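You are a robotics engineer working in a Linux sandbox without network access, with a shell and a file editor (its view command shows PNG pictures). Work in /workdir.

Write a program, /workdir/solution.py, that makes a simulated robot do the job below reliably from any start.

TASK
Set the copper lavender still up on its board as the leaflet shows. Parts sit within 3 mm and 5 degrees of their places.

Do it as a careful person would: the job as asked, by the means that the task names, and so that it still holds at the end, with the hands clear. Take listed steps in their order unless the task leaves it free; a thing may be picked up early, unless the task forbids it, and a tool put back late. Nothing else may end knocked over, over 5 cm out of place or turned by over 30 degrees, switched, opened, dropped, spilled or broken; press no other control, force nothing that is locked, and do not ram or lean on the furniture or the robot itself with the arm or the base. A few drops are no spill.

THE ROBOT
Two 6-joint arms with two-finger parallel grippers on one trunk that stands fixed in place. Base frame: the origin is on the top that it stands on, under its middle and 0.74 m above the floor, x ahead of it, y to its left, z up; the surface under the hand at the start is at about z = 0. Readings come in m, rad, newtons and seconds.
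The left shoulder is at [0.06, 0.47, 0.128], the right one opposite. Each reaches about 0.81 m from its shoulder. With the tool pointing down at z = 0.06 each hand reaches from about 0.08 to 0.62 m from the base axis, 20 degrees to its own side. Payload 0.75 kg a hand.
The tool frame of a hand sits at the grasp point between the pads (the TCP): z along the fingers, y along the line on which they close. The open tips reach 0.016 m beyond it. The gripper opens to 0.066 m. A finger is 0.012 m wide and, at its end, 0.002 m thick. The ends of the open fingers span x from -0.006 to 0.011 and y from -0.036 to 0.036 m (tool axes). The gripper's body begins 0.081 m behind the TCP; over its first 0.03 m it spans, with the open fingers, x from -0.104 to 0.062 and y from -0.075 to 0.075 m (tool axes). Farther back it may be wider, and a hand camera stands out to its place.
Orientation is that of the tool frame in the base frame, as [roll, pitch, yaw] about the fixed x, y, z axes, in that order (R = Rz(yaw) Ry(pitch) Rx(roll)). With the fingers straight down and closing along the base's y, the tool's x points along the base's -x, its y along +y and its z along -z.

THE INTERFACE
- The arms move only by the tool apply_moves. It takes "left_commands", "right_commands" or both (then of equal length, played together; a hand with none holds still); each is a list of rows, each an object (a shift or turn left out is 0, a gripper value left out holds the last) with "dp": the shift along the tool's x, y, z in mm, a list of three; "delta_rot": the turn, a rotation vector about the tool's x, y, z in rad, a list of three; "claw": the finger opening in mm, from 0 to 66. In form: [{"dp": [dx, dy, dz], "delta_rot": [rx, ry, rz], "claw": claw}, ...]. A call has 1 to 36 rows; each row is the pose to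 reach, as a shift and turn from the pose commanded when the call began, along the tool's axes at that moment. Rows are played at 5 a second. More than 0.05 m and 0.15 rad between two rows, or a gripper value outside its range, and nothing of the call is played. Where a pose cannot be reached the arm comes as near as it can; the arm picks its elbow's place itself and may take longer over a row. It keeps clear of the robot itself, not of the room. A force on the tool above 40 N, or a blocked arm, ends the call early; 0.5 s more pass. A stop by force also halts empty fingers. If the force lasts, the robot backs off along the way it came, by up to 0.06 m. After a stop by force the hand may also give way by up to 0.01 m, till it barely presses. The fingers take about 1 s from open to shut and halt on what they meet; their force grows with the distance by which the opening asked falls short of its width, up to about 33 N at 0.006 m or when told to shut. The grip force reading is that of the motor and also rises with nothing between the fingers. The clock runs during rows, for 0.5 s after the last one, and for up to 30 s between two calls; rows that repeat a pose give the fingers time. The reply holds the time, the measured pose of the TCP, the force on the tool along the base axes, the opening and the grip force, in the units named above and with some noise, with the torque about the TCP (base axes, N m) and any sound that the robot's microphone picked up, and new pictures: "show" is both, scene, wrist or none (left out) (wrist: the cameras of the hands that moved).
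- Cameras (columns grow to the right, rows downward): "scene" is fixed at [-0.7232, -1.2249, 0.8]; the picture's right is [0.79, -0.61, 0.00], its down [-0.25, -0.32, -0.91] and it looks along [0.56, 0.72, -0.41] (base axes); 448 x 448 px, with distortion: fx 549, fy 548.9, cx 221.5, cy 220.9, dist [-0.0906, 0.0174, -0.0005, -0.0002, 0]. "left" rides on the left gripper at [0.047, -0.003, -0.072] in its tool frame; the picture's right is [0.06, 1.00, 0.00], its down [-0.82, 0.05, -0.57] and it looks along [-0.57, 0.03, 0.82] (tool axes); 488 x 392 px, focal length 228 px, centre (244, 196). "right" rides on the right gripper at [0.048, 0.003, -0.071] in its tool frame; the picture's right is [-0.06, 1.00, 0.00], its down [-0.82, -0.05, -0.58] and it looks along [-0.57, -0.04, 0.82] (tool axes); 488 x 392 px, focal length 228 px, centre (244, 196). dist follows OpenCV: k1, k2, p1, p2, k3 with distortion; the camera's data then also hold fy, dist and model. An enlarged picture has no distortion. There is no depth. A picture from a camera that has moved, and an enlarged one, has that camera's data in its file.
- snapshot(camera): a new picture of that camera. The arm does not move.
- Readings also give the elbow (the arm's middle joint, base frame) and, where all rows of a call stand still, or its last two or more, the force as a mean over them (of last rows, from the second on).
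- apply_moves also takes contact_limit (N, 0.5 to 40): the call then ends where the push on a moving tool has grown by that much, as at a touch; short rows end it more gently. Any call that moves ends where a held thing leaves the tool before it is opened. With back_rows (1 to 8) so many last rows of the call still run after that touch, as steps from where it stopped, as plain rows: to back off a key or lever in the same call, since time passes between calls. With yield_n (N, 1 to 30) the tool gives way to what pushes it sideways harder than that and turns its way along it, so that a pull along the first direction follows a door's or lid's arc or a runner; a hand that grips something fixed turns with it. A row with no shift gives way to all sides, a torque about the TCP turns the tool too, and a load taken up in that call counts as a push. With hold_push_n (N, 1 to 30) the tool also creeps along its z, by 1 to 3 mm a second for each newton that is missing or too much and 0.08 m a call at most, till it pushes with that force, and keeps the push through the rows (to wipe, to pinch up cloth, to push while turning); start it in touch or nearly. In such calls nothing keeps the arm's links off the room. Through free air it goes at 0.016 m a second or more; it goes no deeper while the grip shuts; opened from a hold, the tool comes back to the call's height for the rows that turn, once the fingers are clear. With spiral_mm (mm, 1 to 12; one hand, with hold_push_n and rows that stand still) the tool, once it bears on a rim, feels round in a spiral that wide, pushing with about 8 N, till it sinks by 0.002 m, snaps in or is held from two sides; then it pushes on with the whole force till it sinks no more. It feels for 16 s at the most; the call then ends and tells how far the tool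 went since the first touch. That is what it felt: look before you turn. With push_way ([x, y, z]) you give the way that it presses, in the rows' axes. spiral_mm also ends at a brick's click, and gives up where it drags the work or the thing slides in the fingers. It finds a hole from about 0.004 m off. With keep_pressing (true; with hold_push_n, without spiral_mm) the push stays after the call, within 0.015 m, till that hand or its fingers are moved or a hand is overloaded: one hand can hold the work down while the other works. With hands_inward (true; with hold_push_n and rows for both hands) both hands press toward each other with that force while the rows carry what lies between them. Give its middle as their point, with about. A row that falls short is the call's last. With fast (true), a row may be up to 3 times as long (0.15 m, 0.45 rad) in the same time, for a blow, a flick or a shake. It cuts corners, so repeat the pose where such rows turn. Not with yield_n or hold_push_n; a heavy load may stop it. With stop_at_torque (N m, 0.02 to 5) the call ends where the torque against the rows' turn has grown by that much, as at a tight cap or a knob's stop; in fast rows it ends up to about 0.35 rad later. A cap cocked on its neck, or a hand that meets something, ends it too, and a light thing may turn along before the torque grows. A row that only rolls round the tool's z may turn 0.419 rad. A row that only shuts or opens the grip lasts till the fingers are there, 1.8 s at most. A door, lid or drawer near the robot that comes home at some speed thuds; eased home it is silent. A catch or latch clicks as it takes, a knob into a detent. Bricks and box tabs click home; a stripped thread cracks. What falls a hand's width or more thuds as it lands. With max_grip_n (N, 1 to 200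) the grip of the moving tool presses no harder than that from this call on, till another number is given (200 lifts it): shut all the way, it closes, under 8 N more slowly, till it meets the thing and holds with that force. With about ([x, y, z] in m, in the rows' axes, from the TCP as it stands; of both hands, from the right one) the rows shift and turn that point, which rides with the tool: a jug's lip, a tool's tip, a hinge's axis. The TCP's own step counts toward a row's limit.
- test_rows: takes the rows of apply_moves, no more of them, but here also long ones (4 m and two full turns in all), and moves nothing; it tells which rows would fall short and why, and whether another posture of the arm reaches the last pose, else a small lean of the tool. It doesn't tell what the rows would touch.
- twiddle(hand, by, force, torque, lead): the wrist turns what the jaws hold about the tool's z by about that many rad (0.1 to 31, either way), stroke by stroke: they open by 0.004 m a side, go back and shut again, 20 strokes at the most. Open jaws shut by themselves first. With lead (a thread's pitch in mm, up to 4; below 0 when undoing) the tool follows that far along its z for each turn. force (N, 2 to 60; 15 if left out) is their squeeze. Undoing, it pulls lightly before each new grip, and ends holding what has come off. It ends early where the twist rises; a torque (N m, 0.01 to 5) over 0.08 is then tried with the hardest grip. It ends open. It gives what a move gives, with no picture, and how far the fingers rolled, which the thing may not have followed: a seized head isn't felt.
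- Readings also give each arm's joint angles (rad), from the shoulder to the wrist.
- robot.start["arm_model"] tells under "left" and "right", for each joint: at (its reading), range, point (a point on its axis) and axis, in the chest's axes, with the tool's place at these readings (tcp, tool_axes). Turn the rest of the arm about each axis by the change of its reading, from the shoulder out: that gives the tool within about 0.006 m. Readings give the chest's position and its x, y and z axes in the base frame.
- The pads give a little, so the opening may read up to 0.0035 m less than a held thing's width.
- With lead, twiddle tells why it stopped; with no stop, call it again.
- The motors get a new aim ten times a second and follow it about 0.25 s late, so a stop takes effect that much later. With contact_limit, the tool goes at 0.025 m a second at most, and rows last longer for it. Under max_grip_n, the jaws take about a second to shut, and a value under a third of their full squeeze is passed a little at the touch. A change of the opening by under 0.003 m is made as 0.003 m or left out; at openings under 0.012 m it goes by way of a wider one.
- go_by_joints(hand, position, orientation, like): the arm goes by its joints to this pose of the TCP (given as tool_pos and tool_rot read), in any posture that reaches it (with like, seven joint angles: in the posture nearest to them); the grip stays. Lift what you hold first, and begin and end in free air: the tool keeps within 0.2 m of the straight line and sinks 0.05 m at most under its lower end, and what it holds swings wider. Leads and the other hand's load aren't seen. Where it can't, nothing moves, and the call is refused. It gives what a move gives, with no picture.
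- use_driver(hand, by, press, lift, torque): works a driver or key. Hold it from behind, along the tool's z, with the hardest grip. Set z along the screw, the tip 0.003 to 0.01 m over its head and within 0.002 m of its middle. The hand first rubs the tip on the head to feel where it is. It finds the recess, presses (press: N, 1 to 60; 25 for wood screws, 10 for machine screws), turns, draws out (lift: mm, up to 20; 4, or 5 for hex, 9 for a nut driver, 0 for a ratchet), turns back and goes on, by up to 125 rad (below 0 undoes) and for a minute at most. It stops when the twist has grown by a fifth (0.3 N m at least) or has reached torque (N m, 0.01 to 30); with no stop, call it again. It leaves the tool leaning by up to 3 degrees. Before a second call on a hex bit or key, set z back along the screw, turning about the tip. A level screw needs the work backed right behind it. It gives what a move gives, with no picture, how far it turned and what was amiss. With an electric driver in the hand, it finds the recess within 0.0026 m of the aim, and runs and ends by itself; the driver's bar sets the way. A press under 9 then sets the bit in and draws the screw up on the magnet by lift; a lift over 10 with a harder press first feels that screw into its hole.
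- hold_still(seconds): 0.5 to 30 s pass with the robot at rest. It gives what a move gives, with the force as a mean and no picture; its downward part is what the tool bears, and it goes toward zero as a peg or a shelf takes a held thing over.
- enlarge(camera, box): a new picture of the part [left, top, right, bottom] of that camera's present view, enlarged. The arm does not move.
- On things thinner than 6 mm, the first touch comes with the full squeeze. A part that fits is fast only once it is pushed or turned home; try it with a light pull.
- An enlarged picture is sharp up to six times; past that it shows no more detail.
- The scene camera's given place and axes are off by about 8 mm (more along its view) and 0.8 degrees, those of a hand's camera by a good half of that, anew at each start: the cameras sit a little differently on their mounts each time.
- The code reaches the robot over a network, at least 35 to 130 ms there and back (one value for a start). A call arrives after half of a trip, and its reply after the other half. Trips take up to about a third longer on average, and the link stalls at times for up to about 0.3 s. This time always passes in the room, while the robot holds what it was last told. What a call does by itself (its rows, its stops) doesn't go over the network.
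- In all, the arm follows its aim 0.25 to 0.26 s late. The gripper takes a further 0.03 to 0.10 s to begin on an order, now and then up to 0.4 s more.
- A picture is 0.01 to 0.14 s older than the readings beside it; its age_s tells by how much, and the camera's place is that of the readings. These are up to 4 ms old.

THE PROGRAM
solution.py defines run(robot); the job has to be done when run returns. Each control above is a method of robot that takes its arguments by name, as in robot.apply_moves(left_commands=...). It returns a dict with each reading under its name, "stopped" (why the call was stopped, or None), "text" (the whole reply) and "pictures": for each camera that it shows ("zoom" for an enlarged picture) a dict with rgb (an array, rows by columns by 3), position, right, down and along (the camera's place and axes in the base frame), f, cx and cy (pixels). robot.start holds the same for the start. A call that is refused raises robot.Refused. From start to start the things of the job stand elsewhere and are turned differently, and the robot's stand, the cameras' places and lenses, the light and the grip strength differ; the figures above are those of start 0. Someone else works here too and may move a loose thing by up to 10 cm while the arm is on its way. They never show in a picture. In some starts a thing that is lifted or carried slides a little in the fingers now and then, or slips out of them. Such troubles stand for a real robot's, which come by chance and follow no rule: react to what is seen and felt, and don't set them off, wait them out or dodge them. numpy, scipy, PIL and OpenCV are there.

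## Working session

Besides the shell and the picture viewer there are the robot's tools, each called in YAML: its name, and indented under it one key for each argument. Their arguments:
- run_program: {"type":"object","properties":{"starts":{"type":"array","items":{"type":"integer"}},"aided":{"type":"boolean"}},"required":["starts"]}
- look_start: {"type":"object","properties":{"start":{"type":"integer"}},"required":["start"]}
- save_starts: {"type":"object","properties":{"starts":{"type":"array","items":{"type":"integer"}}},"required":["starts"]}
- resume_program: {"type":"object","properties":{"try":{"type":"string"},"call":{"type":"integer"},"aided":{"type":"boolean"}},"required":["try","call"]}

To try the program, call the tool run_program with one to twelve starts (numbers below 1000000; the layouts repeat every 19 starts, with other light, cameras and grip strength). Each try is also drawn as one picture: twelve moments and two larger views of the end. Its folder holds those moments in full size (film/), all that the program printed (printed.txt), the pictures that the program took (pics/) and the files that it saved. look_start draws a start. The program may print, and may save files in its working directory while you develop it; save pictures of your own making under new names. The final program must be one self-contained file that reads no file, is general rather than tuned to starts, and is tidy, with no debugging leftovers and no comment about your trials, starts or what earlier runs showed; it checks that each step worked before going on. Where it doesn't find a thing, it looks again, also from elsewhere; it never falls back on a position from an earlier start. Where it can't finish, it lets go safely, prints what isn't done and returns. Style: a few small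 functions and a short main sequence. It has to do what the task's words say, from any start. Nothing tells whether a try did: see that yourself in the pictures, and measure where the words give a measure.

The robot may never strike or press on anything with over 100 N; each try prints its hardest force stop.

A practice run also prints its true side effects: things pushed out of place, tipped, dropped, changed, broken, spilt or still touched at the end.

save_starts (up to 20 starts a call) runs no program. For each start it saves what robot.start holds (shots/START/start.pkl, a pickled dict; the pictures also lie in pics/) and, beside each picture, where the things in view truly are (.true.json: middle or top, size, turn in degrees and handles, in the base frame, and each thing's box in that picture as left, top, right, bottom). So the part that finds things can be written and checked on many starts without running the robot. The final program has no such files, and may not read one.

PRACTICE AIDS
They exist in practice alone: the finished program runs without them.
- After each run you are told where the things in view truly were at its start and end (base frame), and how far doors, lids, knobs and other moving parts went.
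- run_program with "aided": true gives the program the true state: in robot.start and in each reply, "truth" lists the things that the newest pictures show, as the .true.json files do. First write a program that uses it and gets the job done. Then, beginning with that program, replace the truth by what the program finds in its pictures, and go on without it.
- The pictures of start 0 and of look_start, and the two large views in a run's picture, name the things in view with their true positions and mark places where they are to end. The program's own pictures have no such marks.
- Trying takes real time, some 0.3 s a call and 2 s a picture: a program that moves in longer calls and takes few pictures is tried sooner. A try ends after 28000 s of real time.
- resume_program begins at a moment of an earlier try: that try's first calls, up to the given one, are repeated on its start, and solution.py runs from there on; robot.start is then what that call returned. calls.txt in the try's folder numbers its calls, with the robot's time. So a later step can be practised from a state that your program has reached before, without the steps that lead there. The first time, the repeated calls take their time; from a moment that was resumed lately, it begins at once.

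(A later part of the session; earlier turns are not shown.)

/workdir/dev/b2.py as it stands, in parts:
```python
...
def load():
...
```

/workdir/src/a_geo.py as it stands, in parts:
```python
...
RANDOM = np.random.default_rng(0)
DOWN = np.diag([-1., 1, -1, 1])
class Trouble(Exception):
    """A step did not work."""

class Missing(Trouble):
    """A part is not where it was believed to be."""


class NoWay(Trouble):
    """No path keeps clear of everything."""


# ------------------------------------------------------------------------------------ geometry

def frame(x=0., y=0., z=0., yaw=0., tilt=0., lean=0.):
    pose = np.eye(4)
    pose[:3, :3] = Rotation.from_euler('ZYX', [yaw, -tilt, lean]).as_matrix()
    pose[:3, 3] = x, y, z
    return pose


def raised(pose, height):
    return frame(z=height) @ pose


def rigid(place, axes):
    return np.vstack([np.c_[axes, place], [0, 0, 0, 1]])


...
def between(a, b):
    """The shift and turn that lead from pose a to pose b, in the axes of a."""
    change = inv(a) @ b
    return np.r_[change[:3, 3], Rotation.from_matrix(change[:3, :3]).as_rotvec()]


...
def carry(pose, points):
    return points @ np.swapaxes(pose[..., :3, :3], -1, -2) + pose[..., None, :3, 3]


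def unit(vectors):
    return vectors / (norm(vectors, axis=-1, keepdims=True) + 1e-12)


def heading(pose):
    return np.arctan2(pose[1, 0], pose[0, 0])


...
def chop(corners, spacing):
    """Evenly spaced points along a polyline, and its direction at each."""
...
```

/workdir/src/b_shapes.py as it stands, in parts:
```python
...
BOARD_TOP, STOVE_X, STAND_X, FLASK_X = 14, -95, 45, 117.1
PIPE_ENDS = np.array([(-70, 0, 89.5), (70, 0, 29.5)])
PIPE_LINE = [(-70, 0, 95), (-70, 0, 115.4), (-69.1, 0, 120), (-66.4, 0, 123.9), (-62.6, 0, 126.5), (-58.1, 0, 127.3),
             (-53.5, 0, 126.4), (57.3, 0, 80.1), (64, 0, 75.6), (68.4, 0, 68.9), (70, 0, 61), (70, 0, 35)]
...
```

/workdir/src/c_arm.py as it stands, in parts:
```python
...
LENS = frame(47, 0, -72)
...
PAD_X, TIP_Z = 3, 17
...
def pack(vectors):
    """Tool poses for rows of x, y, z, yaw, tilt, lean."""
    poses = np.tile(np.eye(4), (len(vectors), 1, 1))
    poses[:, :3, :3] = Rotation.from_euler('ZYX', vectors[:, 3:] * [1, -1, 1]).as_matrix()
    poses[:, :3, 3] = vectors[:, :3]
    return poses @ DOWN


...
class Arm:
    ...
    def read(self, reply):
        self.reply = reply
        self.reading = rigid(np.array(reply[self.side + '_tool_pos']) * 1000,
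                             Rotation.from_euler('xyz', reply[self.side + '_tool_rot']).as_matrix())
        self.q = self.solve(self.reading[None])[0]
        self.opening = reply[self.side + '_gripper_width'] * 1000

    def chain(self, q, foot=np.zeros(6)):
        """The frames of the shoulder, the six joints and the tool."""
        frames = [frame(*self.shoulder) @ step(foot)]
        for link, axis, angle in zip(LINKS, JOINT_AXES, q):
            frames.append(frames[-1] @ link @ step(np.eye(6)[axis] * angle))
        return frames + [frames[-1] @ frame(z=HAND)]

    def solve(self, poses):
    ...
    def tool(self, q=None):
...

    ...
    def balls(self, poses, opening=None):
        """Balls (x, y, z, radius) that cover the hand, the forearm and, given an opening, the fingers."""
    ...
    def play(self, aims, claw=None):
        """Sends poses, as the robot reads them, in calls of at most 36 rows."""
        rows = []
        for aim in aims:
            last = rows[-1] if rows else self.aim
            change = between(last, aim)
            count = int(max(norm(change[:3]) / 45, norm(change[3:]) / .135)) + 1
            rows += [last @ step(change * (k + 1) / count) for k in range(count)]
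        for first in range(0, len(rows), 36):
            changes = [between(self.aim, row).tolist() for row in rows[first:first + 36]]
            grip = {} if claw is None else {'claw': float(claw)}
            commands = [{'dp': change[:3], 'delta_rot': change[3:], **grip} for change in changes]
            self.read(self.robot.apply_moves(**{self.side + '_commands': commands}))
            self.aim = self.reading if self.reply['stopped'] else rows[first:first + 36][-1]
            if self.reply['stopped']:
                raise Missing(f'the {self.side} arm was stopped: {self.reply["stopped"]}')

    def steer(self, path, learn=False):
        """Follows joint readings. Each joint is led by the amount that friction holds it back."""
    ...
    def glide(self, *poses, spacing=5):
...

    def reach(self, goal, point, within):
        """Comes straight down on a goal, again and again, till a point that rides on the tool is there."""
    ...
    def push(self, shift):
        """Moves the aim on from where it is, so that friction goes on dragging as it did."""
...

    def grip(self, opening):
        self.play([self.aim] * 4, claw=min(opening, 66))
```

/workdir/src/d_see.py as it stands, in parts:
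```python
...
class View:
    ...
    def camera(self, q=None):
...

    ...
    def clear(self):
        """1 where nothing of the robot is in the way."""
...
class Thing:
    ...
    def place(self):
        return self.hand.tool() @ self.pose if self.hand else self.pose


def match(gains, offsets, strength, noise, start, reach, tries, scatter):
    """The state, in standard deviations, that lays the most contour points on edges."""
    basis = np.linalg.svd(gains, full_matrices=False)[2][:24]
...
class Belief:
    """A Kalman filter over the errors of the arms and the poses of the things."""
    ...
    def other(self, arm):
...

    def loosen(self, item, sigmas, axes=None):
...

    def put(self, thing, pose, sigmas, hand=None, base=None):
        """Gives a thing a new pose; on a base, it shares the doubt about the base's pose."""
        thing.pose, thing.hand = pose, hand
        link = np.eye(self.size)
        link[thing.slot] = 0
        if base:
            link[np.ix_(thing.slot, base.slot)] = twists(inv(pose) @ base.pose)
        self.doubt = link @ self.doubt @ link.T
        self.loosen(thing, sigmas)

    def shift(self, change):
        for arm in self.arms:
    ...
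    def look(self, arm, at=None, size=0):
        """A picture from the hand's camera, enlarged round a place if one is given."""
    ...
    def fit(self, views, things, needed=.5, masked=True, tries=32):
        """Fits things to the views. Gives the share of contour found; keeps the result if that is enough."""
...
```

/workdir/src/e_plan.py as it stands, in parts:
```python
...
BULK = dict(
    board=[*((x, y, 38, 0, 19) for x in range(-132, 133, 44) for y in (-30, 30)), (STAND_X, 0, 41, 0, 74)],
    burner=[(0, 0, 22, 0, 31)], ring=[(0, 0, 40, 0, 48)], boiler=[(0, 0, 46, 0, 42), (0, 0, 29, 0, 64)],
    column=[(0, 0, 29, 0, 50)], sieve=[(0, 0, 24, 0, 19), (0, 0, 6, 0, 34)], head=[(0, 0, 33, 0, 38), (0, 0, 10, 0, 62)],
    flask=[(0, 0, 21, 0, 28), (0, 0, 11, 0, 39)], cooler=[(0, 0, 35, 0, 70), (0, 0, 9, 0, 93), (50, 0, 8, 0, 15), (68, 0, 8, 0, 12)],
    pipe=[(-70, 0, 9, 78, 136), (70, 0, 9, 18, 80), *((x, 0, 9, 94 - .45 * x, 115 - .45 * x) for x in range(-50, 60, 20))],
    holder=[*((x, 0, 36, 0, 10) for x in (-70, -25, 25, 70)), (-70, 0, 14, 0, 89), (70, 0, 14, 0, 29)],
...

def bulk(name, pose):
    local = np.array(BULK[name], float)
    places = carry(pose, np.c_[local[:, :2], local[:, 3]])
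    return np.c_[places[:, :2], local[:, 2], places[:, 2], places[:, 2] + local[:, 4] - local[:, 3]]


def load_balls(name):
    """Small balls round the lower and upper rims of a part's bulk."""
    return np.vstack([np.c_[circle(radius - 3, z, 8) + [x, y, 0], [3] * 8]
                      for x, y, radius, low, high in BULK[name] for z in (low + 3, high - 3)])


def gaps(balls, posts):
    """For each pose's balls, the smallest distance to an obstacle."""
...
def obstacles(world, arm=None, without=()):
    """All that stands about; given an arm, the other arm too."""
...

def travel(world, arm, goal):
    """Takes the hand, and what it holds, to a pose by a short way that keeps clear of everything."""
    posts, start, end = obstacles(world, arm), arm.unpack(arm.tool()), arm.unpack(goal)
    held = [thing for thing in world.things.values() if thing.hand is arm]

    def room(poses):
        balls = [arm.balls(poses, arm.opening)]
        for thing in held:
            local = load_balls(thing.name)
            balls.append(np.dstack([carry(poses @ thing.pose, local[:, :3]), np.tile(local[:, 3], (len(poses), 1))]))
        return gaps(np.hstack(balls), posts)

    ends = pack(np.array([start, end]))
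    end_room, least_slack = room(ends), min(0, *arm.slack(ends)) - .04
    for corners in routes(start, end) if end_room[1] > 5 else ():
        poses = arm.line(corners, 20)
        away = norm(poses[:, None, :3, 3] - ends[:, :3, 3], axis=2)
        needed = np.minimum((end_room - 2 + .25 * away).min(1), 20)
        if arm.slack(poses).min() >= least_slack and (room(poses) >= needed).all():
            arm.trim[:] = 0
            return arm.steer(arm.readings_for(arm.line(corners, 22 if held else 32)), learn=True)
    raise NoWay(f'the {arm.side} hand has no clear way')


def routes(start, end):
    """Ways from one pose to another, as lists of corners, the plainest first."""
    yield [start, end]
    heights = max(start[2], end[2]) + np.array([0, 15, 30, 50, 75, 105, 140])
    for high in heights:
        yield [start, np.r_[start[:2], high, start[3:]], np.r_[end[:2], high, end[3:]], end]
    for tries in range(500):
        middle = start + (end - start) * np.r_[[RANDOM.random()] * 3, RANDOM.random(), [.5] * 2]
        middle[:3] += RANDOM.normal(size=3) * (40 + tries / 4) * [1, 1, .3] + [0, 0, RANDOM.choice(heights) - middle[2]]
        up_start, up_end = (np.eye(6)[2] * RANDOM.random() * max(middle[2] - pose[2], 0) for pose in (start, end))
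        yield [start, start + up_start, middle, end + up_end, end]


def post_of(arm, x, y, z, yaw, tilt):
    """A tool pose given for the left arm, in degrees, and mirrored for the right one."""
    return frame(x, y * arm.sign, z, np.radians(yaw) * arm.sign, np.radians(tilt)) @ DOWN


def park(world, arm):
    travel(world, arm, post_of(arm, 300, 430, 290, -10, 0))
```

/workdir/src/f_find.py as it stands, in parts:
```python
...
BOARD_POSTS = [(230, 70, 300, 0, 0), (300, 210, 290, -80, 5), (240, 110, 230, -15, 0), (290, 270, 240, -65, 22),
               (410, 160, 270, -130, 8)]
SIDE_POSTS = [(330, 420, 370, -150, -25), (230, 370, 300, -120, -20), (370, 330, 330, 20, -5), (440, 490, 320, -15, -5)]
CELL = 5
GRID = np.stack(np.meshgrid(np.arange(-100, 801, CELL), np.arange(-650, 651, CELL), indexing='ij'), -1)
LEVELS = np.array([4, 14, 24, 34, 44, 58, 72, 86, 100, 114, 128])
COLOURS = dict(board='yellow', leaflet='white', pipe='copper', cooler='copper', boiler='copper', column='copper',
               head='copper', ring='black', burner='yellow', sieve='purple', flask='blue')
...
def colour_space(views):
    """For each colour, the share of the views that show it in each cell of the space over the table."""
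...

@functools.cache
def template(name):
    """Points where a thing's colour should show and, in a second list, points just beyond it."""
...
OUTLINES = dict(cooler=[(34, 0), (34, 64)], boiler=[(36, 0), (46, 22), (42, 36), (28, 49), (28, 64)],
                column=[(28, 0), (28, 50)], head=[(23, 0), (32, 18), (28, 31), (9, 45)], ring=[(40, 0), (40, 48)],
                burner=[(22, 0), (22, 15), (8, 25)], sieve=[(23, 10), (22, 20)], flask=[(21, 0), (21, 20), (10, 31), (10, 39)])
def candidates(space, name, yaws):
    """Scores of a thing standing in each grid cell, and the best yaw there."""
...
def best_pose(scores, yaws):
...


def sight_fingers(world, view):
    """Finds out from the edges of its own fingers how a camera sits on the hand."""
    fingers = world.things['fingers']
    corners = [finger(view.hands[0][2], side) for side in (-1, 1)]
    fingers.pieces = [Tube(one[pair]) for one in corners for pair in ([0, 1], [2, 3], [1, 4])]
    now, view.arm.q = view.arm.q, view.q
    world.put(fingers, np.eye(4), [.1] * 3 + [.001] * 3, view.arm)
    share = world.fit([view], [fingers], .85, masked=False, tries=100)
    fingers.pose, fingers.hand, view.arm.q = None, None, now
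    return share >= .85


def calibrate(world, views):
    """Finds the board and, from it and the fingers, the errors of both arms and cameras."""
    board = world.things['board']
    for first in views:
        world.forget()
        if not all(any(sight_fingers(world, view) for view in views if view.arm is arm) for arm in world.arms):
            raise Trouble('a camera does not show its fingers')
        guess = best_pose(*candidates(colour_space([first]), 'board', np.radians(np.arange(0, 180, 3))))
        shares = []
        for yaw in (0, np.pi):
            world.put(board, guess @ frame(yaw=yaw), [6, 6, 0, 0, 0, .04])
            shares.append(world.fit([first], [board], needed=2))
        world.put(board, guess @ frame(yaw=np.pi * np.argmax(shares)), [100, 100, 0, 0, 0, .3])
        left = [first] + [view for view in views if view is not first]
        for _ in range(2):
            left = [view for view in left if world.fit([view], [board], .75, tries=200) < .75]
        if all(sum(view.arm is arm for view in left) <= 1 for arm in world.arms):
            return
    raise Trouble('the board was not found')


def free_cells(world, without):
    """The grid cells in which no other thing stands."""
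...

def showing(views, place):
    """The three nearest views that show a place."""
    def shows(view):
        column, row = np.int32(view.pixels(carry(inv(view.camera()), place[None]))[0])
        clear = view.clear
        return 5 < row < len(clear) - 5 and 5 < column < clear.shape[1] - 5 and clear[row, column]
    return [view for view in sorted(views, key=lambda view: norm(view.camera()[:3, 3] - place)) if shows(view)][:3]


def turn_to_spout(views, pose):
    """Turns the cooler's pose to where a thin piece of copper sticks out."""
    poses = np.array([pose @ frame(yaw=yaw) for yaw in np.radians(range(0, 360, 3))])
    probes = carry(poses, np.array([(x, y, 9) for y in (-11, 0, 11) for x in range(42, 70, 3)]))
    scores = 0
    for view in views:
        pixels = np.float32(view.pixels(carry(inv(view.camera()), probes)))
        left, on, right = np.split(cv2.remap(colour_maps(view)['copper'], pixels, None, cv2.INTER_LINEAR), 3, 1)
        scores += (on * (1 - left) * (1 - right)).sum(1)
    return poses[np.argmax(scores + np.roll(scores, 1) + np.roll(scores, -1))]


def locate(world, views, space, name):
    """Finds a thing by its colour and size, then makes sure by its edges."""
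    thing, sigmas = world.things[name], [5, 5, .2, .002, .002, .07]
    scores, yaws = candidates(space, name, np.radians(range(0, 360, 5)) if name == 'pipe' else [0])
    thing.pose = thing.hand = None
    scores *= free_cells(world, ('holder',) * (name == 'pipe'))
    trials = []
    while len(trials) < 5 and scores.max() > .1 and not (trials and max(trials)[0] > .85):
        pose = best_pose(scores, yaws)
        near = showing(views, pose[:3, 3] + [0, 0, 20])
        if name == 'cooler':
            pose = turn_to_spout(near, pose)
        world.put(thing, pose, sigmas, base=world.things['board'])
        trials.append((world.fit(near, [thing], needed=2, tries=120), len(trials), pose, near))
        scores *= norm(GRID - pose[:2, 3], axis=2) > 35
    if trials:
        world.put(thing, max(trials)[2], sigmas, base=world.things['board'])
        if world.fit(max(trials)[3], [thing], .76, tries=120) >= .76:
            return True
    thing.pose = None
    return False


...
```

View /workdir/view/a.png

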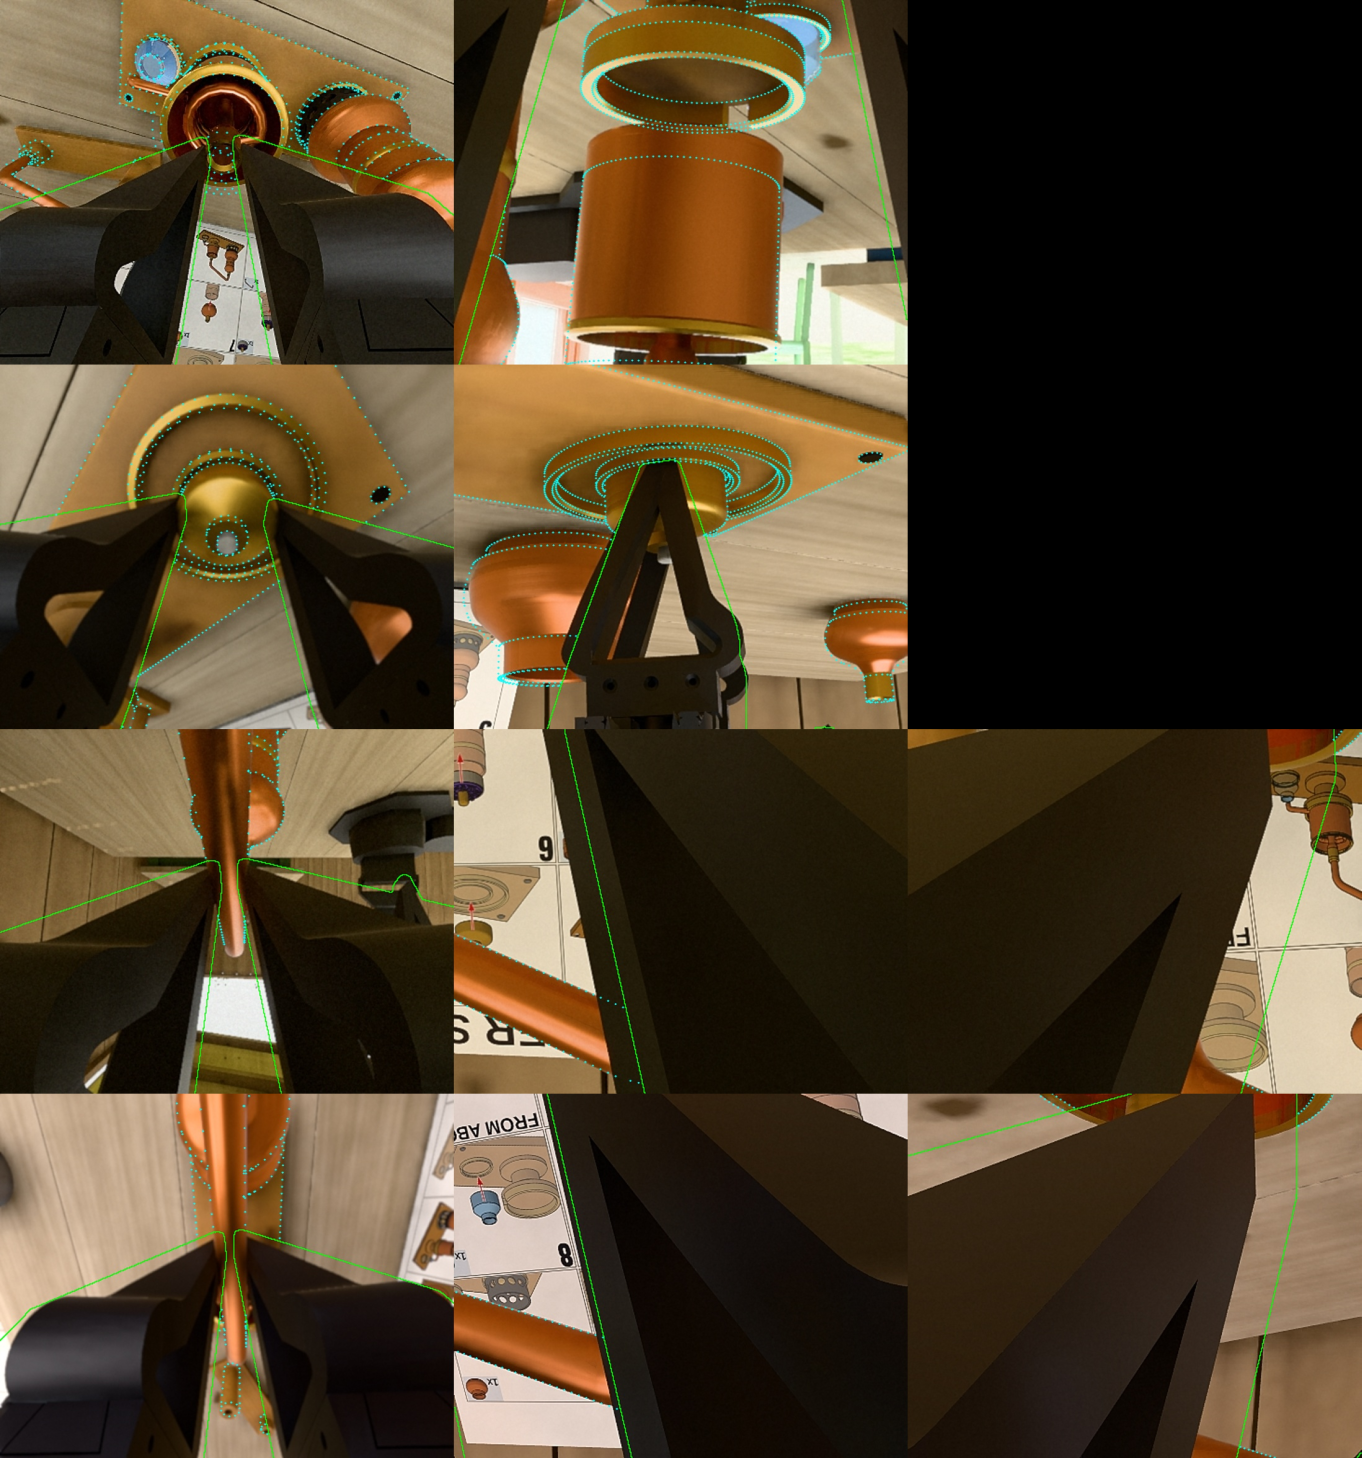

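```bash
cd /workdir && cp -r src dev/src_018 && python - <<'E'
p='src/a_geo.py'; s=open(p).read()
s=s.replace('''class Missing(Trouble):
    """A part is not where it was believed to be."""


class NoWay(Trouble):
    """No path keeps clear of everything."""


''','')
s=s.replace('''def rigid(''','''def backed(tool, distance):
    return tool @ frame(z=-distance)


def rigid(''')
open(p,'w').write(s)
p='src/c_arm.py'; s=open(p).read()
s=s.replace("raise Missing(f'the {self.side}","raise Trouble(f'the {self.side}")
s=s.replace('''    def grip(self''','''    def lag(self):
        """How far the tool stays above its aim; it grows when the tool presses on something."""
        return (self.reading - self.aim)[2, 3]

    def grip(self''')
open(p,'w').write(s)
p='src/d_see.py'; s=open(p).read()
s=s.replace('''        return self.hand.tool() @ self.pose if self.hand else self.pose
''','''        return self.hand.tool() @ self.pose if self.hand else self.pose

    def middle(self):
        return carry(self.place(), np.array([[0, 0, MIDDLES[self.name]]]))[0]
''')
s=s.replace('''    def put(self''','''    def unsettle(self, thing, sigmas):
        """More doubt about a thing's pose, along and about the base's axes through its middle."""
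        self.loosen(thing, sigmas, inv(thing.pose) @ frame(*thing.middle()))

    def put(self''')
s=s.replace("def put(self, thing, pose, sigmas, hand=None, base=None):","def put(self, thing, pose, sigmas=(), hand=None, base=None):")
s=s.replace('''        self.doubt = link @ self.doubt @ link.T
        self.loosen(thing, sigmas)
''','''        self.doubt = link @ self.doubt @ link.T
        if len(sigmas):
            self.unsettle(thing, sigmas)
''')
open(p,'w').write(s)
p='src/b_shapes.py'; s=open(p).read()
s+='''MIDDLES = dict(board=0, burner=12, ring=24, boiler=30, column=25, sieve=12, head=25, flask=17, cooler=36, pipe=85)
'''
open(p,'w').write(s)

p='src/e_plan.py'; s=open(p).read()
s=s.replace("pipe=[(-70, 0, 9, 78, 136), (70, 0, 9, 18, 80), *((x, 0, 9, 94 - .45 * x, 115 - .45 * x)","pipe=[(-70, 0, 9, 79, 134), (70, 0, 9, 19, 80), *((x, 0, 9, 94 - .42 * x, 114 - .42 * x)")
old=s[s.index("def bulk("):s.index("def load_balls")]
s=s.replace(old,'''def bulk(name, pose):
    """A thing as obstacles; where it is not upright, each of its cylinders becomes three."""
    x, y, radius, low, high = np.array(BULK[name], float).T
    count, rows = 1 if pose[2, 2] > .95 else 3, []
    half = (high - low) / count / 2 * abs(pose[2, 2]) + radius * norm(pose[2, :2])
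    for share in (np.arange(count) + .5) / count:
        places = carry(pose, np.c_[x, y, low + share * (high - low)])
        rows.append(np.c_[places[:, :2], radius, places[:, 2] - half, places[:, 2] + half])
    return np.vstack(rows)


''')
s=s.replace('''def travel(world, arm, goal):
    """Takes the hand, and what it holds, to a pose by a short way that keeps clear of everything."""''','''def travel(world, arm, goal):
    """Takes the hand, and what it holds, to a pose by a way that keeps clear of everything."""''')
s=s.replace("    held = [thing for thing in world.things.values() if thing.hand is arm]\n","    held = [thing for thing in world.things.values() if thing.hand is arm]\n")
s=s.replace("for corners in routes(start, end) if end_room[1] > 5 else ():","for corners in routes(start, end, bool(held)) if end_room[1] > 5 else ():")
s=s.replace("raise NoWay(","raise Trouble(")
old=s[s.index("def routes("):s.index("def post_of")]
s=s.replace(old,'''def routes(start, end, loaded):
    """Ways from one pose to another, as lists of corners: short ones first, with a load low ones."""
    def over(corner, height):
        return np.r_[corner[:2], max(height, corner[2]), corner[3:]]

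    def effort(corners):
        places = np.array(corners)[:, :3]
        return norm(np.diff(places, axis=0), axis=1) @ (1 + loaded * ((places[1:, 2] + places[:-1, 2]) / 2 - low) / 40)

    low, high = sorted([start[2], end[2]])
    ways = [[start, end]] + [[start, over(start, high + up), over(end, high + up), end] for up in range(0, 150, 15)]
    for tries in range(600):
        height = low + (high - low + 140) * RANDOM.random() ** 3
        shares = np.sort(RANDOM.random(2))[:, None]
        turns = np.sort(RANDOM.random(2))[:, None] if tries % 2 else shares
        first, second = start + (end - start) * np.c_[shares, shares, 0 * shares, turns, turns, turns]
        for corner in (first, second):
            corner[:3] = *corner[:2] + RANDOM.normal(size=2) * (20 + tries / 5), height
        ways.append([start, over(start, height), over(first, start[2]), first, second, over(second, end[2]), over(end, height), end])
    return sorted(ways, key=effort)


''')
s=s.replace('''    travel(world, arm, post_of(arm, 300, 430, 290, -10, 0))
''','''    """Takes an empty hand out of the way and opens it."""
    post = post_of(arm, 300, 430, 290, -10, 0)
    if norm((arm.tool() - post)[:3, 3]) > 25:
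        travel(world, arm, post)
    if arm.opening < 60:
        arm.grip(66)


def lookouts(world, arm, targets, radius, avoid, rises):
    """Tool poses from which the hand's camera sees rims of this radius past its fingers, the best first."""
    bearing, rise, far, off = np.array(list(itertools.product(
        np.radians(range(0, 360, 12)), np.radians(rises), (230, 290, 360), (0, .45)))).T
    way = np.c_[np.cos(bearing) * np.cos(rise), np.sin(bearing) * np.cos(rise), -np.sin(rise)]
    eyes = targets.mean(0) - way * far[:, None]
    poses = pack(np.c_[eyes, bearing, .96 - rise + off, 0 * rise]) @ inv(LENS)
    usable = arm.slack(poses) > .03
    if not usable.any():
        return []
    poses, eyes, way, rise, far = (column[usable] for column in (poses, eyes, way, rise, far))
    posts = obstacles(world, arm)
    cost = (np.maximum(60 - gaps(arm.balls(poses, 66), posts), 0) / 12) ** 4 + far / 200 + (rise / .6) ** 2
    for target, aside in itertools.product(targets, (-radius, 0, radius)):
        ends = target + aside * unit(np.cross(way, [0, 0, 1]))
        rays = ends[:, None] + unit(eyes - ends)[:, None] * np.arange(radius + 25, 220, 14)[:, None]
        x, y, z = unit(carry(inv(poses @ LENS), ends[:, None])[:, 0]).T
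        cost += 2 * ((gaps(np.dstack([rays, 0 * rays[..., 0]]), posts) < 4) | (x < -.36 * z) & (abs(y) > .22) | (x > 0))
    for eye in avoid:
        cost += 4 * (way @ unit(targets.mean(0) - eye)) ** 2
    return poses[np.argsort(cost)[:6]]


def look_out(world, arm, targets, radius, avoid=(), rises=(20, 30, 40, 52)):
    """Takes a free hand to where its camera sees the targets, across other eyes' lines of sight."""
    for pose in lookouts(world, arm, np.array(targets), radius, avoid, rises):
        with contextlib.suppress(Trouble):
            travel(world, arm, pose)
            return world.look(arm)
    raise Trouble(f'the {arm.side} camera has no clear view')
''')
open(p,'w').write(s)

p='src/f_find.py'; s=open(p).read()
old=s[s.index("@functools.cache\ndef template"):s.index("def sight_fingers")]
s=s.replace(old,'''def rests(name):
    """The poses in which a thing can lie on a level top, with its middle over the origin; upright first."""
    if name not in OUTLINES:
        return [np.eye(4)] + [frame(0, side * MIDDLES['pipe'], 7.5, lean=side * np.pi / 2) for side in (-1, 1)]
    radii, heights = np.array(OUTLINES[name]).T
    return [frame(MIDDLES[name] * np.sin(tilt), 0, max(radii * np.sin(tilt) - heights * np.cos(tilt)), tilt=tilt)
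            for tilt in np.radians([0, 90, 65, 120])]


@functools.cache
def template(name, rest):
    """Points where a thing's colour should show and, in a second list, points just beyond it."""
    box = np.array(list(itertools.product(np.arange(-234, 236, 4.), np.arange(-234, 236, 4.), LEVELS)))
    local = carry(inv(rests(name)[rest]), box)
    x, y, z = local.T
    if name == 'board':
        beyond = np.where(z == BOARD_TOP, np.maximum(abs(x) - 160, abs(y) - 60), np.inf)
    elif name == 'leaflet':
        beyond = np.where((z == LEVELS[0]) & (x < 30), np.maximum(-x, abs(y) - 210), np.inf)
    elif name == 'pipe':
        beyond = np.full(len(box), np.inf)
        beyond[abs(y) < 24] = norm(local[abs(y) < 24, None] - chop(np.array(PIPE_LINE), 3)[0], axis=2).min(1) - 5
    else:
        radii, heights = np.array(OUTLINES[name]).T
        beyond = np.hypot(x, y) - np.interp(z, heights, radii, left=-20, right=-20)
    return box[(beyond < 0) & (beyond > (-7 if name in ('ring', 'column') else -99))], box[(beyond > 4) & (beyond < 18)]


def peaks(space, name, yaws, allowed=1, rest=0):
    """Level poses in which a thing's colour shows best, one after the other."""
    inside, outside = template(name, rest)
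    points = np.vstack([inside, outside])
    weights = np.r_[np.full(len(inside), 1 / len(inside)), np.full(len(outside), -1 / len(outside))]
    half = int(norm(points[:, :2], axis=1).max() / CELL) + 1
    scores = []
    for yaw in np.radians(yaws):
        cells = np.int32(np.round(carry(frame(yaw=yaw), points)[:, :2] / CELL)) + half
        kernels = np.zeros((len(LEVELS), 2 * half + 1, 2 * half + 1), np.float32)
        np.add.at(kernels, (np.searchsorted(LEVELS, points[:, 2]), *cells.T), weights)
        scores.append(sum(cv2.filter2D(level, -1, kernel, borderType=cv2.BORDER_CONSTANT)
                          for level, kernel in zip(space[COLOURS[name]], kernels) if kernel.any()))
    scores = np.array(scores) * allowed
    while scores.max() > .08:
        turn, *cell = np.unravel_index(scores.argmax(), scores.shape)
        yield frame(*GRID[tuple(cell)], 0, np.radians(yaws[turn]))
        scores *= norm(GRID - GRID[tuple(cell)], axis=2) > 35


''')
s=s.replace("COLOURS = dict(","""OUTLINES = dict(cooler=[(35, 0), (35, 64)], boiler=[(36, 0), (46, 22), (42, 36), (28, 49), (28, 64)],
                column=[(28, 0), (28, 50)], head=[(24, 0), (32, 18), (28, 31), (9, 45)], ring=[(40, 0), (40, 48)],
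                burner=[(22, 0), (22, 15), (8, 25)], sieve=[(23, 10), (22, 20)], flask=[(21, 0), (21, 20), (10, 31), (10, 39)])
COLOURS = dict(""")
s=s.replace("world.put(fingers, np.eye(4), [.1] * 3 + [.001] * 3, view.arm)","world.put(fingers, np.eye(4), hand=view.arm)\n    world.loosen(fingers, [.1] * 3 + [.001] * 3)")
s=s.replace("guess = best_pose(*candidates(colour_space([first]), 'board', np.radians(np.arange(0, 180, 3))))","guess = next(peaks(colour_space([first]), 'board', range(0, 180, 3)), frame())")
old=s[s.index("def locate("):]
s=s.replace(old,'''def standing_guesses(world, views, space, name):
    """Where a part may stand upright on the table, and how far off that may be."""
    free = free_cells(world, ('holder',) * (name == 'pipe'))
    for pose in itertools.islice(peaks(space, name, range(0, 360, 5) if name == 'pipe' else [0], free), 5):
        yield turn_to_spout(views, pose) if name == 'cooler' else pose, [5, 5, .2, .002, .002, .07]


def fallen_guesses(world, views, space, name, last):
    """Where a part may have come to rest: upright near where it was, or on its side."""
    def landed(pose):
        x, y = abs(inv(world.things['board'].pose) @ pose)[:2, 3]
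        pose = raised(pose, BOARD_TOP * (x < 160 and y < 60))
        return turn_to_spout(views, pose) if name == 'cooler' else pose

    wide, free, poses = [7, 7, 3, .12, .12, .15], free_cells(world, ('board', 'holder')), rests(name)
    if last is not None:
        yield last, [5, 5, 8, .12, .12, .1]
        for x, y in itertools.product(range(-45, 46, 15), repeat=2) if name != 'pipe' else ():
            yield landed(frame(*last[:2, 3] + [x, y])), wide
    if name == 'pipe':
        for rest in (1, 2):
            for pose in itertools.islice(peaks(space, name, range(0, 360, 5), free, rest), 3):
                yield landed(pose) @ poses[rest], wide
        return
    for pose in itertools.islice(peaks(space, name, range(0, 360, 30), free, 1), 2):
        yield landed(pose), wide
        for rest, yaw in itertools.product(poses[1:], np.radians(range(0, 360, 24))):
            yield landed(pose) @ frame(yaw=yaw) @ rest, wide


def locate(world, views, name, guesses):
    """Tries guesses at a part's pose against the edges in the views and keeps the best, if it is good."""
    thing, board, trials = world.things[name], world.things['board'], [(0, 0)]
    for pose, sigmas in guesses:
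        world.put(thing, pose, sigmas, base=board)
        near = showing(views, thing.middle())
        if len(near) > 1 or name in ('pipe', 'boiler') and near:
            trials.append((world.fit(near, [thing], needed=2, tries=120), len(trials), pose, sigmas, near))
        thing.pose = None
        if max(trials)[0] > .87:
            break
    share, _, *best = max(trials)
    if share > .7:
        world.put(thing, *best[:2], base=board)
        if world.fit(best[2], [thing], .76, tries=120) < .76:
            thing.pose = None
    if name == 'pipe' and thing.pose is not None and abs(thing.pose[2, 3]) < 4 and thing.pose[2, 2] > .99:
        world.put(world.things['holder'], thing.pose)
    return thing.pose is not None


def survey(world, posts):
    """Pictures of the table from each post, by both hands."""
    views = []
    for arm in world.arms:
        park(world, world.other(arm))
        for pose in (post_of(arm, *post) for post in posts):
            while gaps(arm.balls(pose[None], 66), obstacles(world))[0] < 25 and pose[2, 3] < 350:
                pose = raised(pose, 15)
            with contextlib.suppress(Trouble):
                travel(world, arm, pose)
                views.append(world.look(arm))
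    return views


def find_all(world):
    """Looks the table over; the leaflet stands beyond the board."""
    views = survey(world, BOARD_POSTS + SIDE_POSTS)
    calibrate(world, [view for k, view in enumerate(views) if k % (len(views) // 2) < len(BOARD_POSTS)])
    space, beyond = colour_space(views), GRID[..., 0] > world.things['board'].pose[0, 3] + 60
    world.things['leaflet'].pose = next(peaks(space, 'leaflet', range(-30, 31, 2), beyond), None)
    if world.things['leaflet'].pose is None:
        raise Trouble('the leaflet was not found')
    for name in ('pipe', 'boiler', 'cooler', 'column', 'head', 'ring', 'burner', 'sieve', 'flask'):
        locate(world, views, name, standing_guesses(world, views, space, name))


def look_round(world, place):
    """Pictures of a place from high up and from three sides."""
    arm, views = world.arms[int(place[1] < 0)], []
    for hand in (world.other(arm), arm):
        park(world, hand)
    for _ in range(3):
        views.append(look_out(world, arm, [place], 60, [view.camera()[:3, 3] for view in views], (48, 60, 72)))
    return views


def search(world, thing):
    """Looks for a part round where it was last, then all over the table, then closely at each likely place."""
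    def found(views):
        space = colour_space(views)
        return locate(world, views, name, itertools.chain(standing_guesses(world, views, space, name),
                                                          fallen_guesses(world, views, space, name, last)))

    name, last, thing.pose = thing.name, thing.pose, None
    if last is not None and found(look_round(world, np.r_[last[:2, 3], max(last[2, 3] - 10, 20)])):
        return
    views = survey(world, BOARD_POSTS + SIDE_POSTS)
    likely = peaks(colour_space(views), name, range(0, 360, 15), free_cells(world, ('holder',)), int(name == 'pipe'))
    if not (found(views) or any(found(look_round(world, pose[:3, 3] + [0, 0, 20])) for pose in itertools.islice(likely, 3))):
        raise Trouble(f'the {name} was not found')
''')
s=s.replace("        if len(near) > 1 or name in ('pipe', 'boiler') and near:\n","        if near:\n")
s=s.replace('''    scores = 0
    for view in views:
''','''    scores = np.zeros(len(poses))
    for view in showing(views, pose[:3, 3] + [0, 0, 20], 5):
''')
s=s.replace('''def showing(views, place):
    """The three nearest views that show a place."""''','''def showing(views, place, count=3):
    """The nearest views that show a place."""''').replace("if shows(view)][:3]","if shows(view)][:count]")
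open(p,'w').write(s)
E
cat > src/g_grasp.py <<'E'


# ------------------------------------------------------------------------------ choosing poses
# In the leaflet's order. tips: how high over the part's foot the finger tips hold it; width: what
# lies between them; base and seat: what it goes on, and where; depth: how far it sinks in there;
# covers: the parts that can't be taken away once it is on.

Part = collections.namedtuple('Part', 'tips width base seat depth covers')
PARTS = dict(
    burner=Part(8, 44, 'board', frame(STOVE_X, 0, BOARD_TOP), 4, []),
    ring=Part(28, 3, 'board', frame(STOVE_X, 0, BOARD_TOP), 6, ['burner']),
    boiler=Part(51, 56.6, 'ring', frame(z=39.2), 8.8, ['ring']),
    column=Part(34, 57, 'boiler', frame(z=56), 8, ['boiler']),
    sieve=Part(21.5, 11.8, 'column', frame(z=10), 40, ['column', 'boiler']),
    head=Part(47, 18, 'column', frame(z=42), 8, ['column', 'sieve']),
    flask=Part(9, 42, 'board', frame(FLASK_X, 0, BOARD_TOP), 5, []),
    cooler=Part(73, 18, 'board', frame(STAND_X, 0, 62), 11, ['flask']),
    pipe=Part(104, 12, 'cooler', None, 10, ['head', 'cooler']))
KEYED = ('cooler', 'pipe')
PAD = frame(PAD_X, 0, TIP_Z - 4)
IMPOSSIBLE = 100
Plan = collections.namedtuple('Plan', 'cost arm grasp turn')


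def seat_of(world, name):
    """Where a part belongs, going by what it rests on; its play is used to keep the stack straight."""
    if name == 'pipe':
        high, low = (world.things[end].pose @ [0, 0, z, 1] for end, z in (('head', 62), ('cooler', 92)))
        return frame(*(high + low)[:3] / 2 - PIPE_ENDS.mean(0), np.arctan2(*(low - high)[1::-1]))
    part = PARTS[name]
    seat = world.things[part.base].pose @ part.seat
    off_axis = (world.things['board'].pose @ frame(STOVE_X) - seat)[:2, 3] * (part.base != 'board')
    return frame(*unit(off_axis) * min(norm(off_axis), .6)) @ seat


@functools.cache
def grasps(name):
    """Tool poses in the part's frame. Each row is one way to hold it, turned round its axis."""
    tips, turns = PARTS[name].tips, range(0, 360, 10)
    if name == 'pipe':
        tube, turns = frame(z=tips, tilt=-.396), [0]
        holds = [tube @ frame(along, lean=np.radians(roll)) @ frame(yaw=flip, tilt=np.radians(tilt))
                 @ frame(z=-11 if abs(roll) < 50 else -2) for along in (-30, 0, 30) for flip in (0, np.pi)
                 for roll in (-90, -75, -40, -20, 0, 20, 40, 75, 90) for tilt in range(-55, 76, 6)]
    else:
        holds = [frame(0, aside, tips + 4 * np.cos(tilt) + 5 * abs(np.sin(tilt)), tilt=tilt)
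                 for tilt in np.radians(range(-50, 66, 5)) for aside in ((-38.5, 38.5) if name == 'ring' else (0,))]
    return np.array([frame(yaw=yaw) for yaw in np.radians(turns)]) @ np.array(holds)[:, None] @ DOWN @ inv(PAD)


def awkward(world, arm, name, pose, opening, rise):
    """How awkward each grasp on a part at this pose is, the ways back and up from it included."""
    tools = (pose @ grasps(name)).reshape(-1, 4, 4)
    posts = obstacles(world, without=[name] + PARTS[name].covers * int(pose[2, 3] > 5 and name != 'cooler'))
    cost = np.zeros(len(tools))
    for poses in (tools, raised(tools, rise), backed(tools, 50)):
        slack = arm.slack(poses)
        cost += (np.maximum(.2 - slack, 0) / .12) ** 2 + IMPOSSIBLE * (slack < 0) + .013 * arm.solve(poses)[:, 5] ** 2
        left = cost < IMPOSSIBLE
        if left.any():
            fingers = arm.balls(poses[left], opening)
            gap = np.minimum(gaps(fingers, posts[posts[:, 4] > 20]), gaps(arm.balls(poses[left]), posts))
            cost[left] += (np.maximum(22 - gap, 0) / 10) ** 2 + IMPOSSIBLE * ((gap < 3) | (fingers[..., 2].min(1) < 3))
    return cost.reshape(grasps(name).shape[:2])


def plan_move(world, name, start, goal, keyed):
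    """The best hand and grasp to take a part from one pose to another, and how it is turned there."""
    part, ways, plans = PARTS[name], grasps(name), []
    slant = 8 * (1 + ways[..., 2, 2]) + (name == 'pipe') * (abs(ways[..., 1, 3]) + abs((ways @ PAD)[..., 0, 3])) / 12
    for arm in world.arms:
        fetch = awkward(world, arm, name, start, min(part.width + 24, 66), 30)
        leave = awkward(world, arm, name, goal, part.width + 10, part.depth + 30)
        costs = fetch + slant + (leave if keyed else leave.min(1, keepdims=True))
        way, first = np.unravel_index(costs.argmin(), costs.shape)
        last = first if keyed else leave[way].argmin()
        plans.append(Plan(costs.min(), arm, ways[way, first], ways[way, last] @ inv(ways[way, first])))
    return min(plans, key=lambda plan: plan.cost)


def free_spots(world, thing):
    """Places on the table with room for a part and the fingers, the nearest first."""
    spots = np.array(list(itertools.product(range(130, 520, 40), range(-400, 401, 40), [30], [0])))
    posts = obstacles(world, without=[thing.name])
    room = gaps(spots[:, None] + [0, 0, 0, 80 if thing.name == 'cooler' else 50], posts[posts[:, 4] > 5])
    spots = spots[room > 15, :2]
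    return [frame(*spot) for spot in spots[np.argsort(norm(spots - thing.middle()[:2], axis=1))]]


def plan_stopover(world, thing, goal):
    """A place on the table where a part can be stood up and gripped anew, and the plan to get it there."""
    options = []
    for spot in free_spots(world, thing):
        plan = plan_move(world, thing.name, thing.pose, spot, keyed=False)
        if plan.cost < IMPOSSIBLE:
            onward = plan_move(world, thing.name, spot, goal, keyed=False).cost
            options.append((plan.cost + onward + norm((spot - thing.pose)[:2, 3]) / 100, len(options), spot, plan))
        if len(options) >= 8 and min(options)[0] < 40:
            break
    if not options or min(options)[0] >= IMPOSSIBLE:
        raise Trouble(f'the {thing.name} cannot be gripped where it is')
    return min(options)[2:]
E
cat > src/h_hand.py <<'E'


# ------------------------------------------------------------------------------------ handling

SLIDE = np.array([2.5, .5, 4, .02, .05, .03])
SETTLE = np.array([1, 1, 1.5, .02, .02, .03])


def seated(thing, goal, within):
    """Whether a part is at its goal, and less than this far above it."""
    pose = thing.place()
    error = between(goal, pose @ frame(yaw=0 if thing.name in KEYED else heading(inv(pose) @ goal)))
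    return norm(error[:2]) < 2.7 and abs(error[2]) < within and norm(error[3:]) < .06


def unload(world, arm):
    """A change of load bends the arm a little differently."""
    world.loosen(arm, [0, .001, .001, .001, .002, .001])


def pick(world, thing, arm, grasp):
    """Closes in on a part by sight, grips it and lifts it clear."""
    part, opening = PARTS[thing.name], min(PARTS[thing.name].width + 24, 66)
    park(world, world.other(arm))
    travel(world, arm, backed(thing.pose @ grasp, 50))
    arm.grip(opening)
    world.unsettle(thing, [3, 3, 0, 0, 0, .05])
    for back, within in ((20, 2), (0, 1), (0, 1.4)):
        if world.fit([world.look(arm)], [thing], .65, tries=100) < .65:
            arm.glide(backed(arm.tool(), 50))
            raise Trouble(f'the {thing.name} is not where it was')
        goal = backed(thing.pose @ grasp, back)
        if norm((arm.tool() - goal)[:3, 3] * [1, 1, .35]) > within:
            arm.reach(goal, PAD, within)
    arm.grip(0)
    if not max(part.width - 4.5, 1) < arm.opening < part.width + 2:
        let_go(world, arm, opening, 50)
        raise Trouble(f'the fingers did not close on the {thing.name}')
    lift = 30 if thing.middle()[2] < 50 else part.depth + 22
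    world.put(thing, inv(grasp), hand=arm)
    unload(world, arm)
    arm.glide(raised(arm.tool(), lift))


def let_go(world, arm, opening, distance):
    """Stops pressing, opens the fingers and draws them straight back."""
    arm.steer([arm.q])
    for thing in world.things.values():
        if thing.hand is arm:
            world.put(thing, thing.place(), SETTLE)
    arm.grip(opening)
    unload(world, arm)
    arm.glide(backed(arm.tool(), distance))


def orient(world, views):
    """Finds out where the cameras are, from the board and what has been set up on it."""
    standing = [world.things[name] for name in ('board', *world.done) if name != 'sieve']
    for sigma in (0, .003, .008):
        for view in views:
            world.loosen(view.arm, [sigma] * 6)
        if world.fit(views, standing, .58, tries=32 + int(2e4 * sigma)) >= .58:
            return
    raise Trouble('what stands on the board is not as it was')


def feet(name, pose):
    """The places at which a part meets its seat."""
    return carry(pose, PIPE_ENDS if name == 'pipe' else np.array([[0, 0, PARTS[name].depth + 5]]))


def watch(world, thing, arm, goal):
    """Measures a part and what it goes on, by the hand's own camera and by the other one."""
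    places = (feet(thing.name, goal) + feet(thing.name, thing.place())) / 2
    views = [world.look(arm)] + [world.look(world.other(arm), place, 140 - 40 * (thing.name == 'pipe')) for place in places]
    orient(world, views)
    for doubt, needed in ((1, .8), (3, .62)):
        if thing.hand:
            world.loosen(thing, doubt * SLIDE, inv(thing.pose) @ PAD)
        else:
            world.unsettle(thing, (doubt - 1) * SETTLE)
        if world.fit(views, [thing], needed, tries=100 * doubt) >= needed:
            return
    raise Trouble(f'the {thing.name} is not where it should be')


def lower(world, thing, goal_of):
    """Lowers a part into its seat; on the rim, it edges toward the middle. Tells whether it went in."""
    arm, depth, free = thing.hand, PARTS[thing.name].depth, thing.hand.lag()
    for _ in range(3):
        for _ in range(4):
            *way, above = (thing.place() - goal_of())[:3, 3]
            if above < 1:
                break
            on_rim = abs(above - depth) < 2
            down = 1 if on_rim else above + 2 if above < depth else above - depth + min(depth + 2, 7)
            arm.push([*-unit(way) * np.clip(norm(way), .8, 1.5) * on_rim, -down * (arm.lag() - free < 12)])
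        if (thing.place() - goal_of())[2, 3] > depth - 20:
            watch(world, thing, arm, goal_of())
        if seated(thing, goal_of(), min(depth - 1.3, 3.5)):
            return True
    return False


def place(world, thing, goal_of):
    """Brings the held part over its seat, lines it up by sight and lowers it in."""
    arm, part, eyes = thing.hand, PARTS[thing.name], []

    def tool_for(height):
        goal = goal_of()
        turn = 0 if thing.name in KEYED else heading(inv(goal) @ thing.place())
        return raised(goal @ frame(yaw=turn), part.depth + height) @ inv(thing.pose)

    travel(world, arm, raised(goal_of() @ inv(thing.pose), part.depth + 30))
    for attempt in range(4):
        if attempt % 2 == 0:
            view = look_out(world, world.other(arm), feet(thing.name, goal_of()), min(part.width + 5, 28),
                            [(arm.tool() @ LENS)[:3, 3], *eyes])
            eyes.append(view.camera()[:3, 3])
            world.loosen(view.arm, [.002] * 6)
            orient(world, [view])
            watch(world, thing, arm, goal_of())
        arm.reach(tool_for(10), thing.pose, 2)
        watch(world, thing, arm, goal_of())
        arm.reach(tool_for(5), thing.pose, .7)
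        if lower(world, thing, goal_of):
            return let_go(world, arm, part.width + 12, part.depth + 35)
        arm.glide(tool_for(20))
    raise Trouble(f'the {thing.name} does not go into its seat')


def set_down(world, thing, spots):
    """Stands the held part on the first of these places that the hand can get to."""
    arm = thing.hand
    for spot in spots:
        with contextlib.suppress(Trouble):
            travel(world, arm, raised(spot @ inv(thing.pose), 35))
            break
    else:
        raise Trouble(f'the {thing.name} cannot be put down')
    arm.glide(raised(arm.tool(), -12))
    free = arm.lag()
    while arm.lag() - free < 10 and thing.place()[2, 3] > -8:
        arm.push([0, 0, -5])
    let_go(world, arm, PARTS[thing.name].width + 16, 50)


def free_hands(world):
    """Puts down what the hands still hold, and takes them up and away."""
    for thing in world.things.values():
        arm = thing.hand
        if arm and arm.opening < 1.2:
            world.put(thing, thing.place())
        elif arm:
            arm.glide(raised(arm.tool(), 25))
            turns = [frame(yaw=heading(thing.place()) + turn) for turn in (0, 1, -1)]
            spots = [spot @ turn for spot in free_spots(world, thing) for turn in turns]
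            set_down(world, thing, [world.things['holder'].pose] if thing.name == 'pipe' else spots)
    for arm in world.arms:
        park(world, arm)


# ------------------------------------------------------------------------------------- the job

def confirm(world, thing):
    """Counts a part as done if it has been measured in its seat."""
    goal = seat_of(world, thing.name)
    if seated(thing, goal, 3.5 if thing.name == 'sieve' else 1.7):
        level = frame(*thing.pose[:2, 3], goal[2, 3], heading(thing.pose))
        world.put(thing, level, [.2, .2, .2, .002, .002, .01], base=world.things['board'])
        world.done.append(thing.name)
    return thing.name in world.done


def inspect(world):
    """Looks again at the topmost parts of what has been set up, and lower down if they are amiss."""
    covered = set()
    for name in world.done[::-1]:
        if name not in covered:
            world.done.remove(name)
            if world.things[name].pose is not None:
                search(world, world.things[name])
            if not confirm(world, world.things[name]):
                continue
        covered.update(PARTS[name].covers)
    world.done.sort(key=list(PARTS).index)


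def next_part(world):
    """The first part that is not done, unless a later one has to be cleared off the board."""
    todo = [world.things[name] for name in PARTS if name not in world.done]
    strays = [thing for thing in todo[1:] if thing.pose is not None and on_board(world, thing.middle())]
    return [*strays[::-1], *todo][0], bool(strays)


def move_part(world, thing, aside):
    """Puts a part into its seat; if it is in the way or can't go there in one grip, stands it on the table."""
    name = thing.name
    goal = world.things['board'].pose @ frame(z=100) if aside else seat_of(world, name)
    plan = plan_move(world, name, thing.pose, goal, name in KEYED)
    if aside or plan.cost >= IMPOSSIBLE:
        spot, plan = plan_stopover(world, thing, goal)
        pick(world, thing, plan.arm, plan.grasp)
        set_down(world, thing, [spot @ plan.turn])
        return search(world, thing)
    pick(world, thing, plan.arm, plan.grasp)
    place(world, thing, lambda: seat_of(world, name) @ plan.turn)
    watch(world, thing, plan.arm, seat_of(world, name))
    if not confirm(world, thing):
        print(f'the {name} is not seated yet')


def assemble(world):
    """Fits part after part. After a mishap it frees the hands and finds out how things stand."""
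    troubled = None
    for _ in range(len(PARTS) + 12):
        if len(world.done) == len(PARTS):
            return
        thing, aside = next_part(world)
        try:
            if troubled or thing.pose is None:
                free_hands(world)
                near_board = troubled and troubled.pose is not None and on_board(world, troubled.middle(), 90)
                search(world, troubled or thing)
                troubled = None
                if near_board:
                    inspect(world)
            else:
                move_part(world, thing, aside)
        except Trouble as trouble:
            print(trouble)
            troubled = thing


def run(robot):
    world = Belief(robot)
    for job in (find_all, assemble, free_hands):
        try:
            job(world)
        except (Trouble, robot.Refused) as trouble:
            print(trouble)
    missing = [name for name in PARTS if name not in world.done]
    print('not set up: ' + ', '.join(missing) if missing else 'the still is set up')
E
python - <<'E'
p='/workdir/src/f_find.py'; s=open(p).read()
s=s.replace('''        x, y = abs(inv(world.things['board'].pose) @ pose)[:2, 3]
        pose = raised(pose, BOARD_TOP * (x < 160 and y < 60))
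''','''        pose = raised(pose, BOARD_TOP * on_board(world, pose[:3, 3]))
''')
s=s.replace('''def showing(''','''def on_board(world, place, margin=0):
    return (abs(carry(inv(world.things['board'].pose), place[None])[0, :2]) < np.array([160, 60]) + margin).all()


def showing(''')
open(p,'w').write(s)
E
cd /workdir; bash dev/mk.sh; cat dev/t6.py; python - <<'E'
import pickle
d=pickle.load(open('/workdir/runs/017_start0/rec.pkl','rb'))
print([j['range'] for j in d['start']['arm_model']['left']['joints']])
E
```

```text
# planner on the true layouts
from rp import *
B=dict()
W,V=pickle.load(open('dev/w19.pkl','rb'))
import sys
for k in STARTS:
    W,V=pickle.load(open(f'dev/w{k}.pkl','rb')); T=truth(k); t=time.process_time()
    if W.things['burner'].pose is None: W.things['burner'].pose=T['burner']
    print(k,end=' ')
    for n in PARTS:
        goal=seat_of(W,n); c,arm,g,turn=plan_move(W,n,goal,W.arms)
        a=arm.unpack(W.things[n].pose@g); b=arm.unpack(goal@turn@g)
        print(f'{n[:4]} {c:.1f}{arm.side[0]} t{np.degrees(a[4]):.0f} {np.degrees(a[3]):.0f}>{np.degrees(b[3]):.0f}',end=' | ')
        W.things[n].pose=goal@turn
    print(round(time.process_time()-t))Traceback (most recent call last):
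  File "<stdin>", line 3, in <module>
KeyError: 'joints'
```

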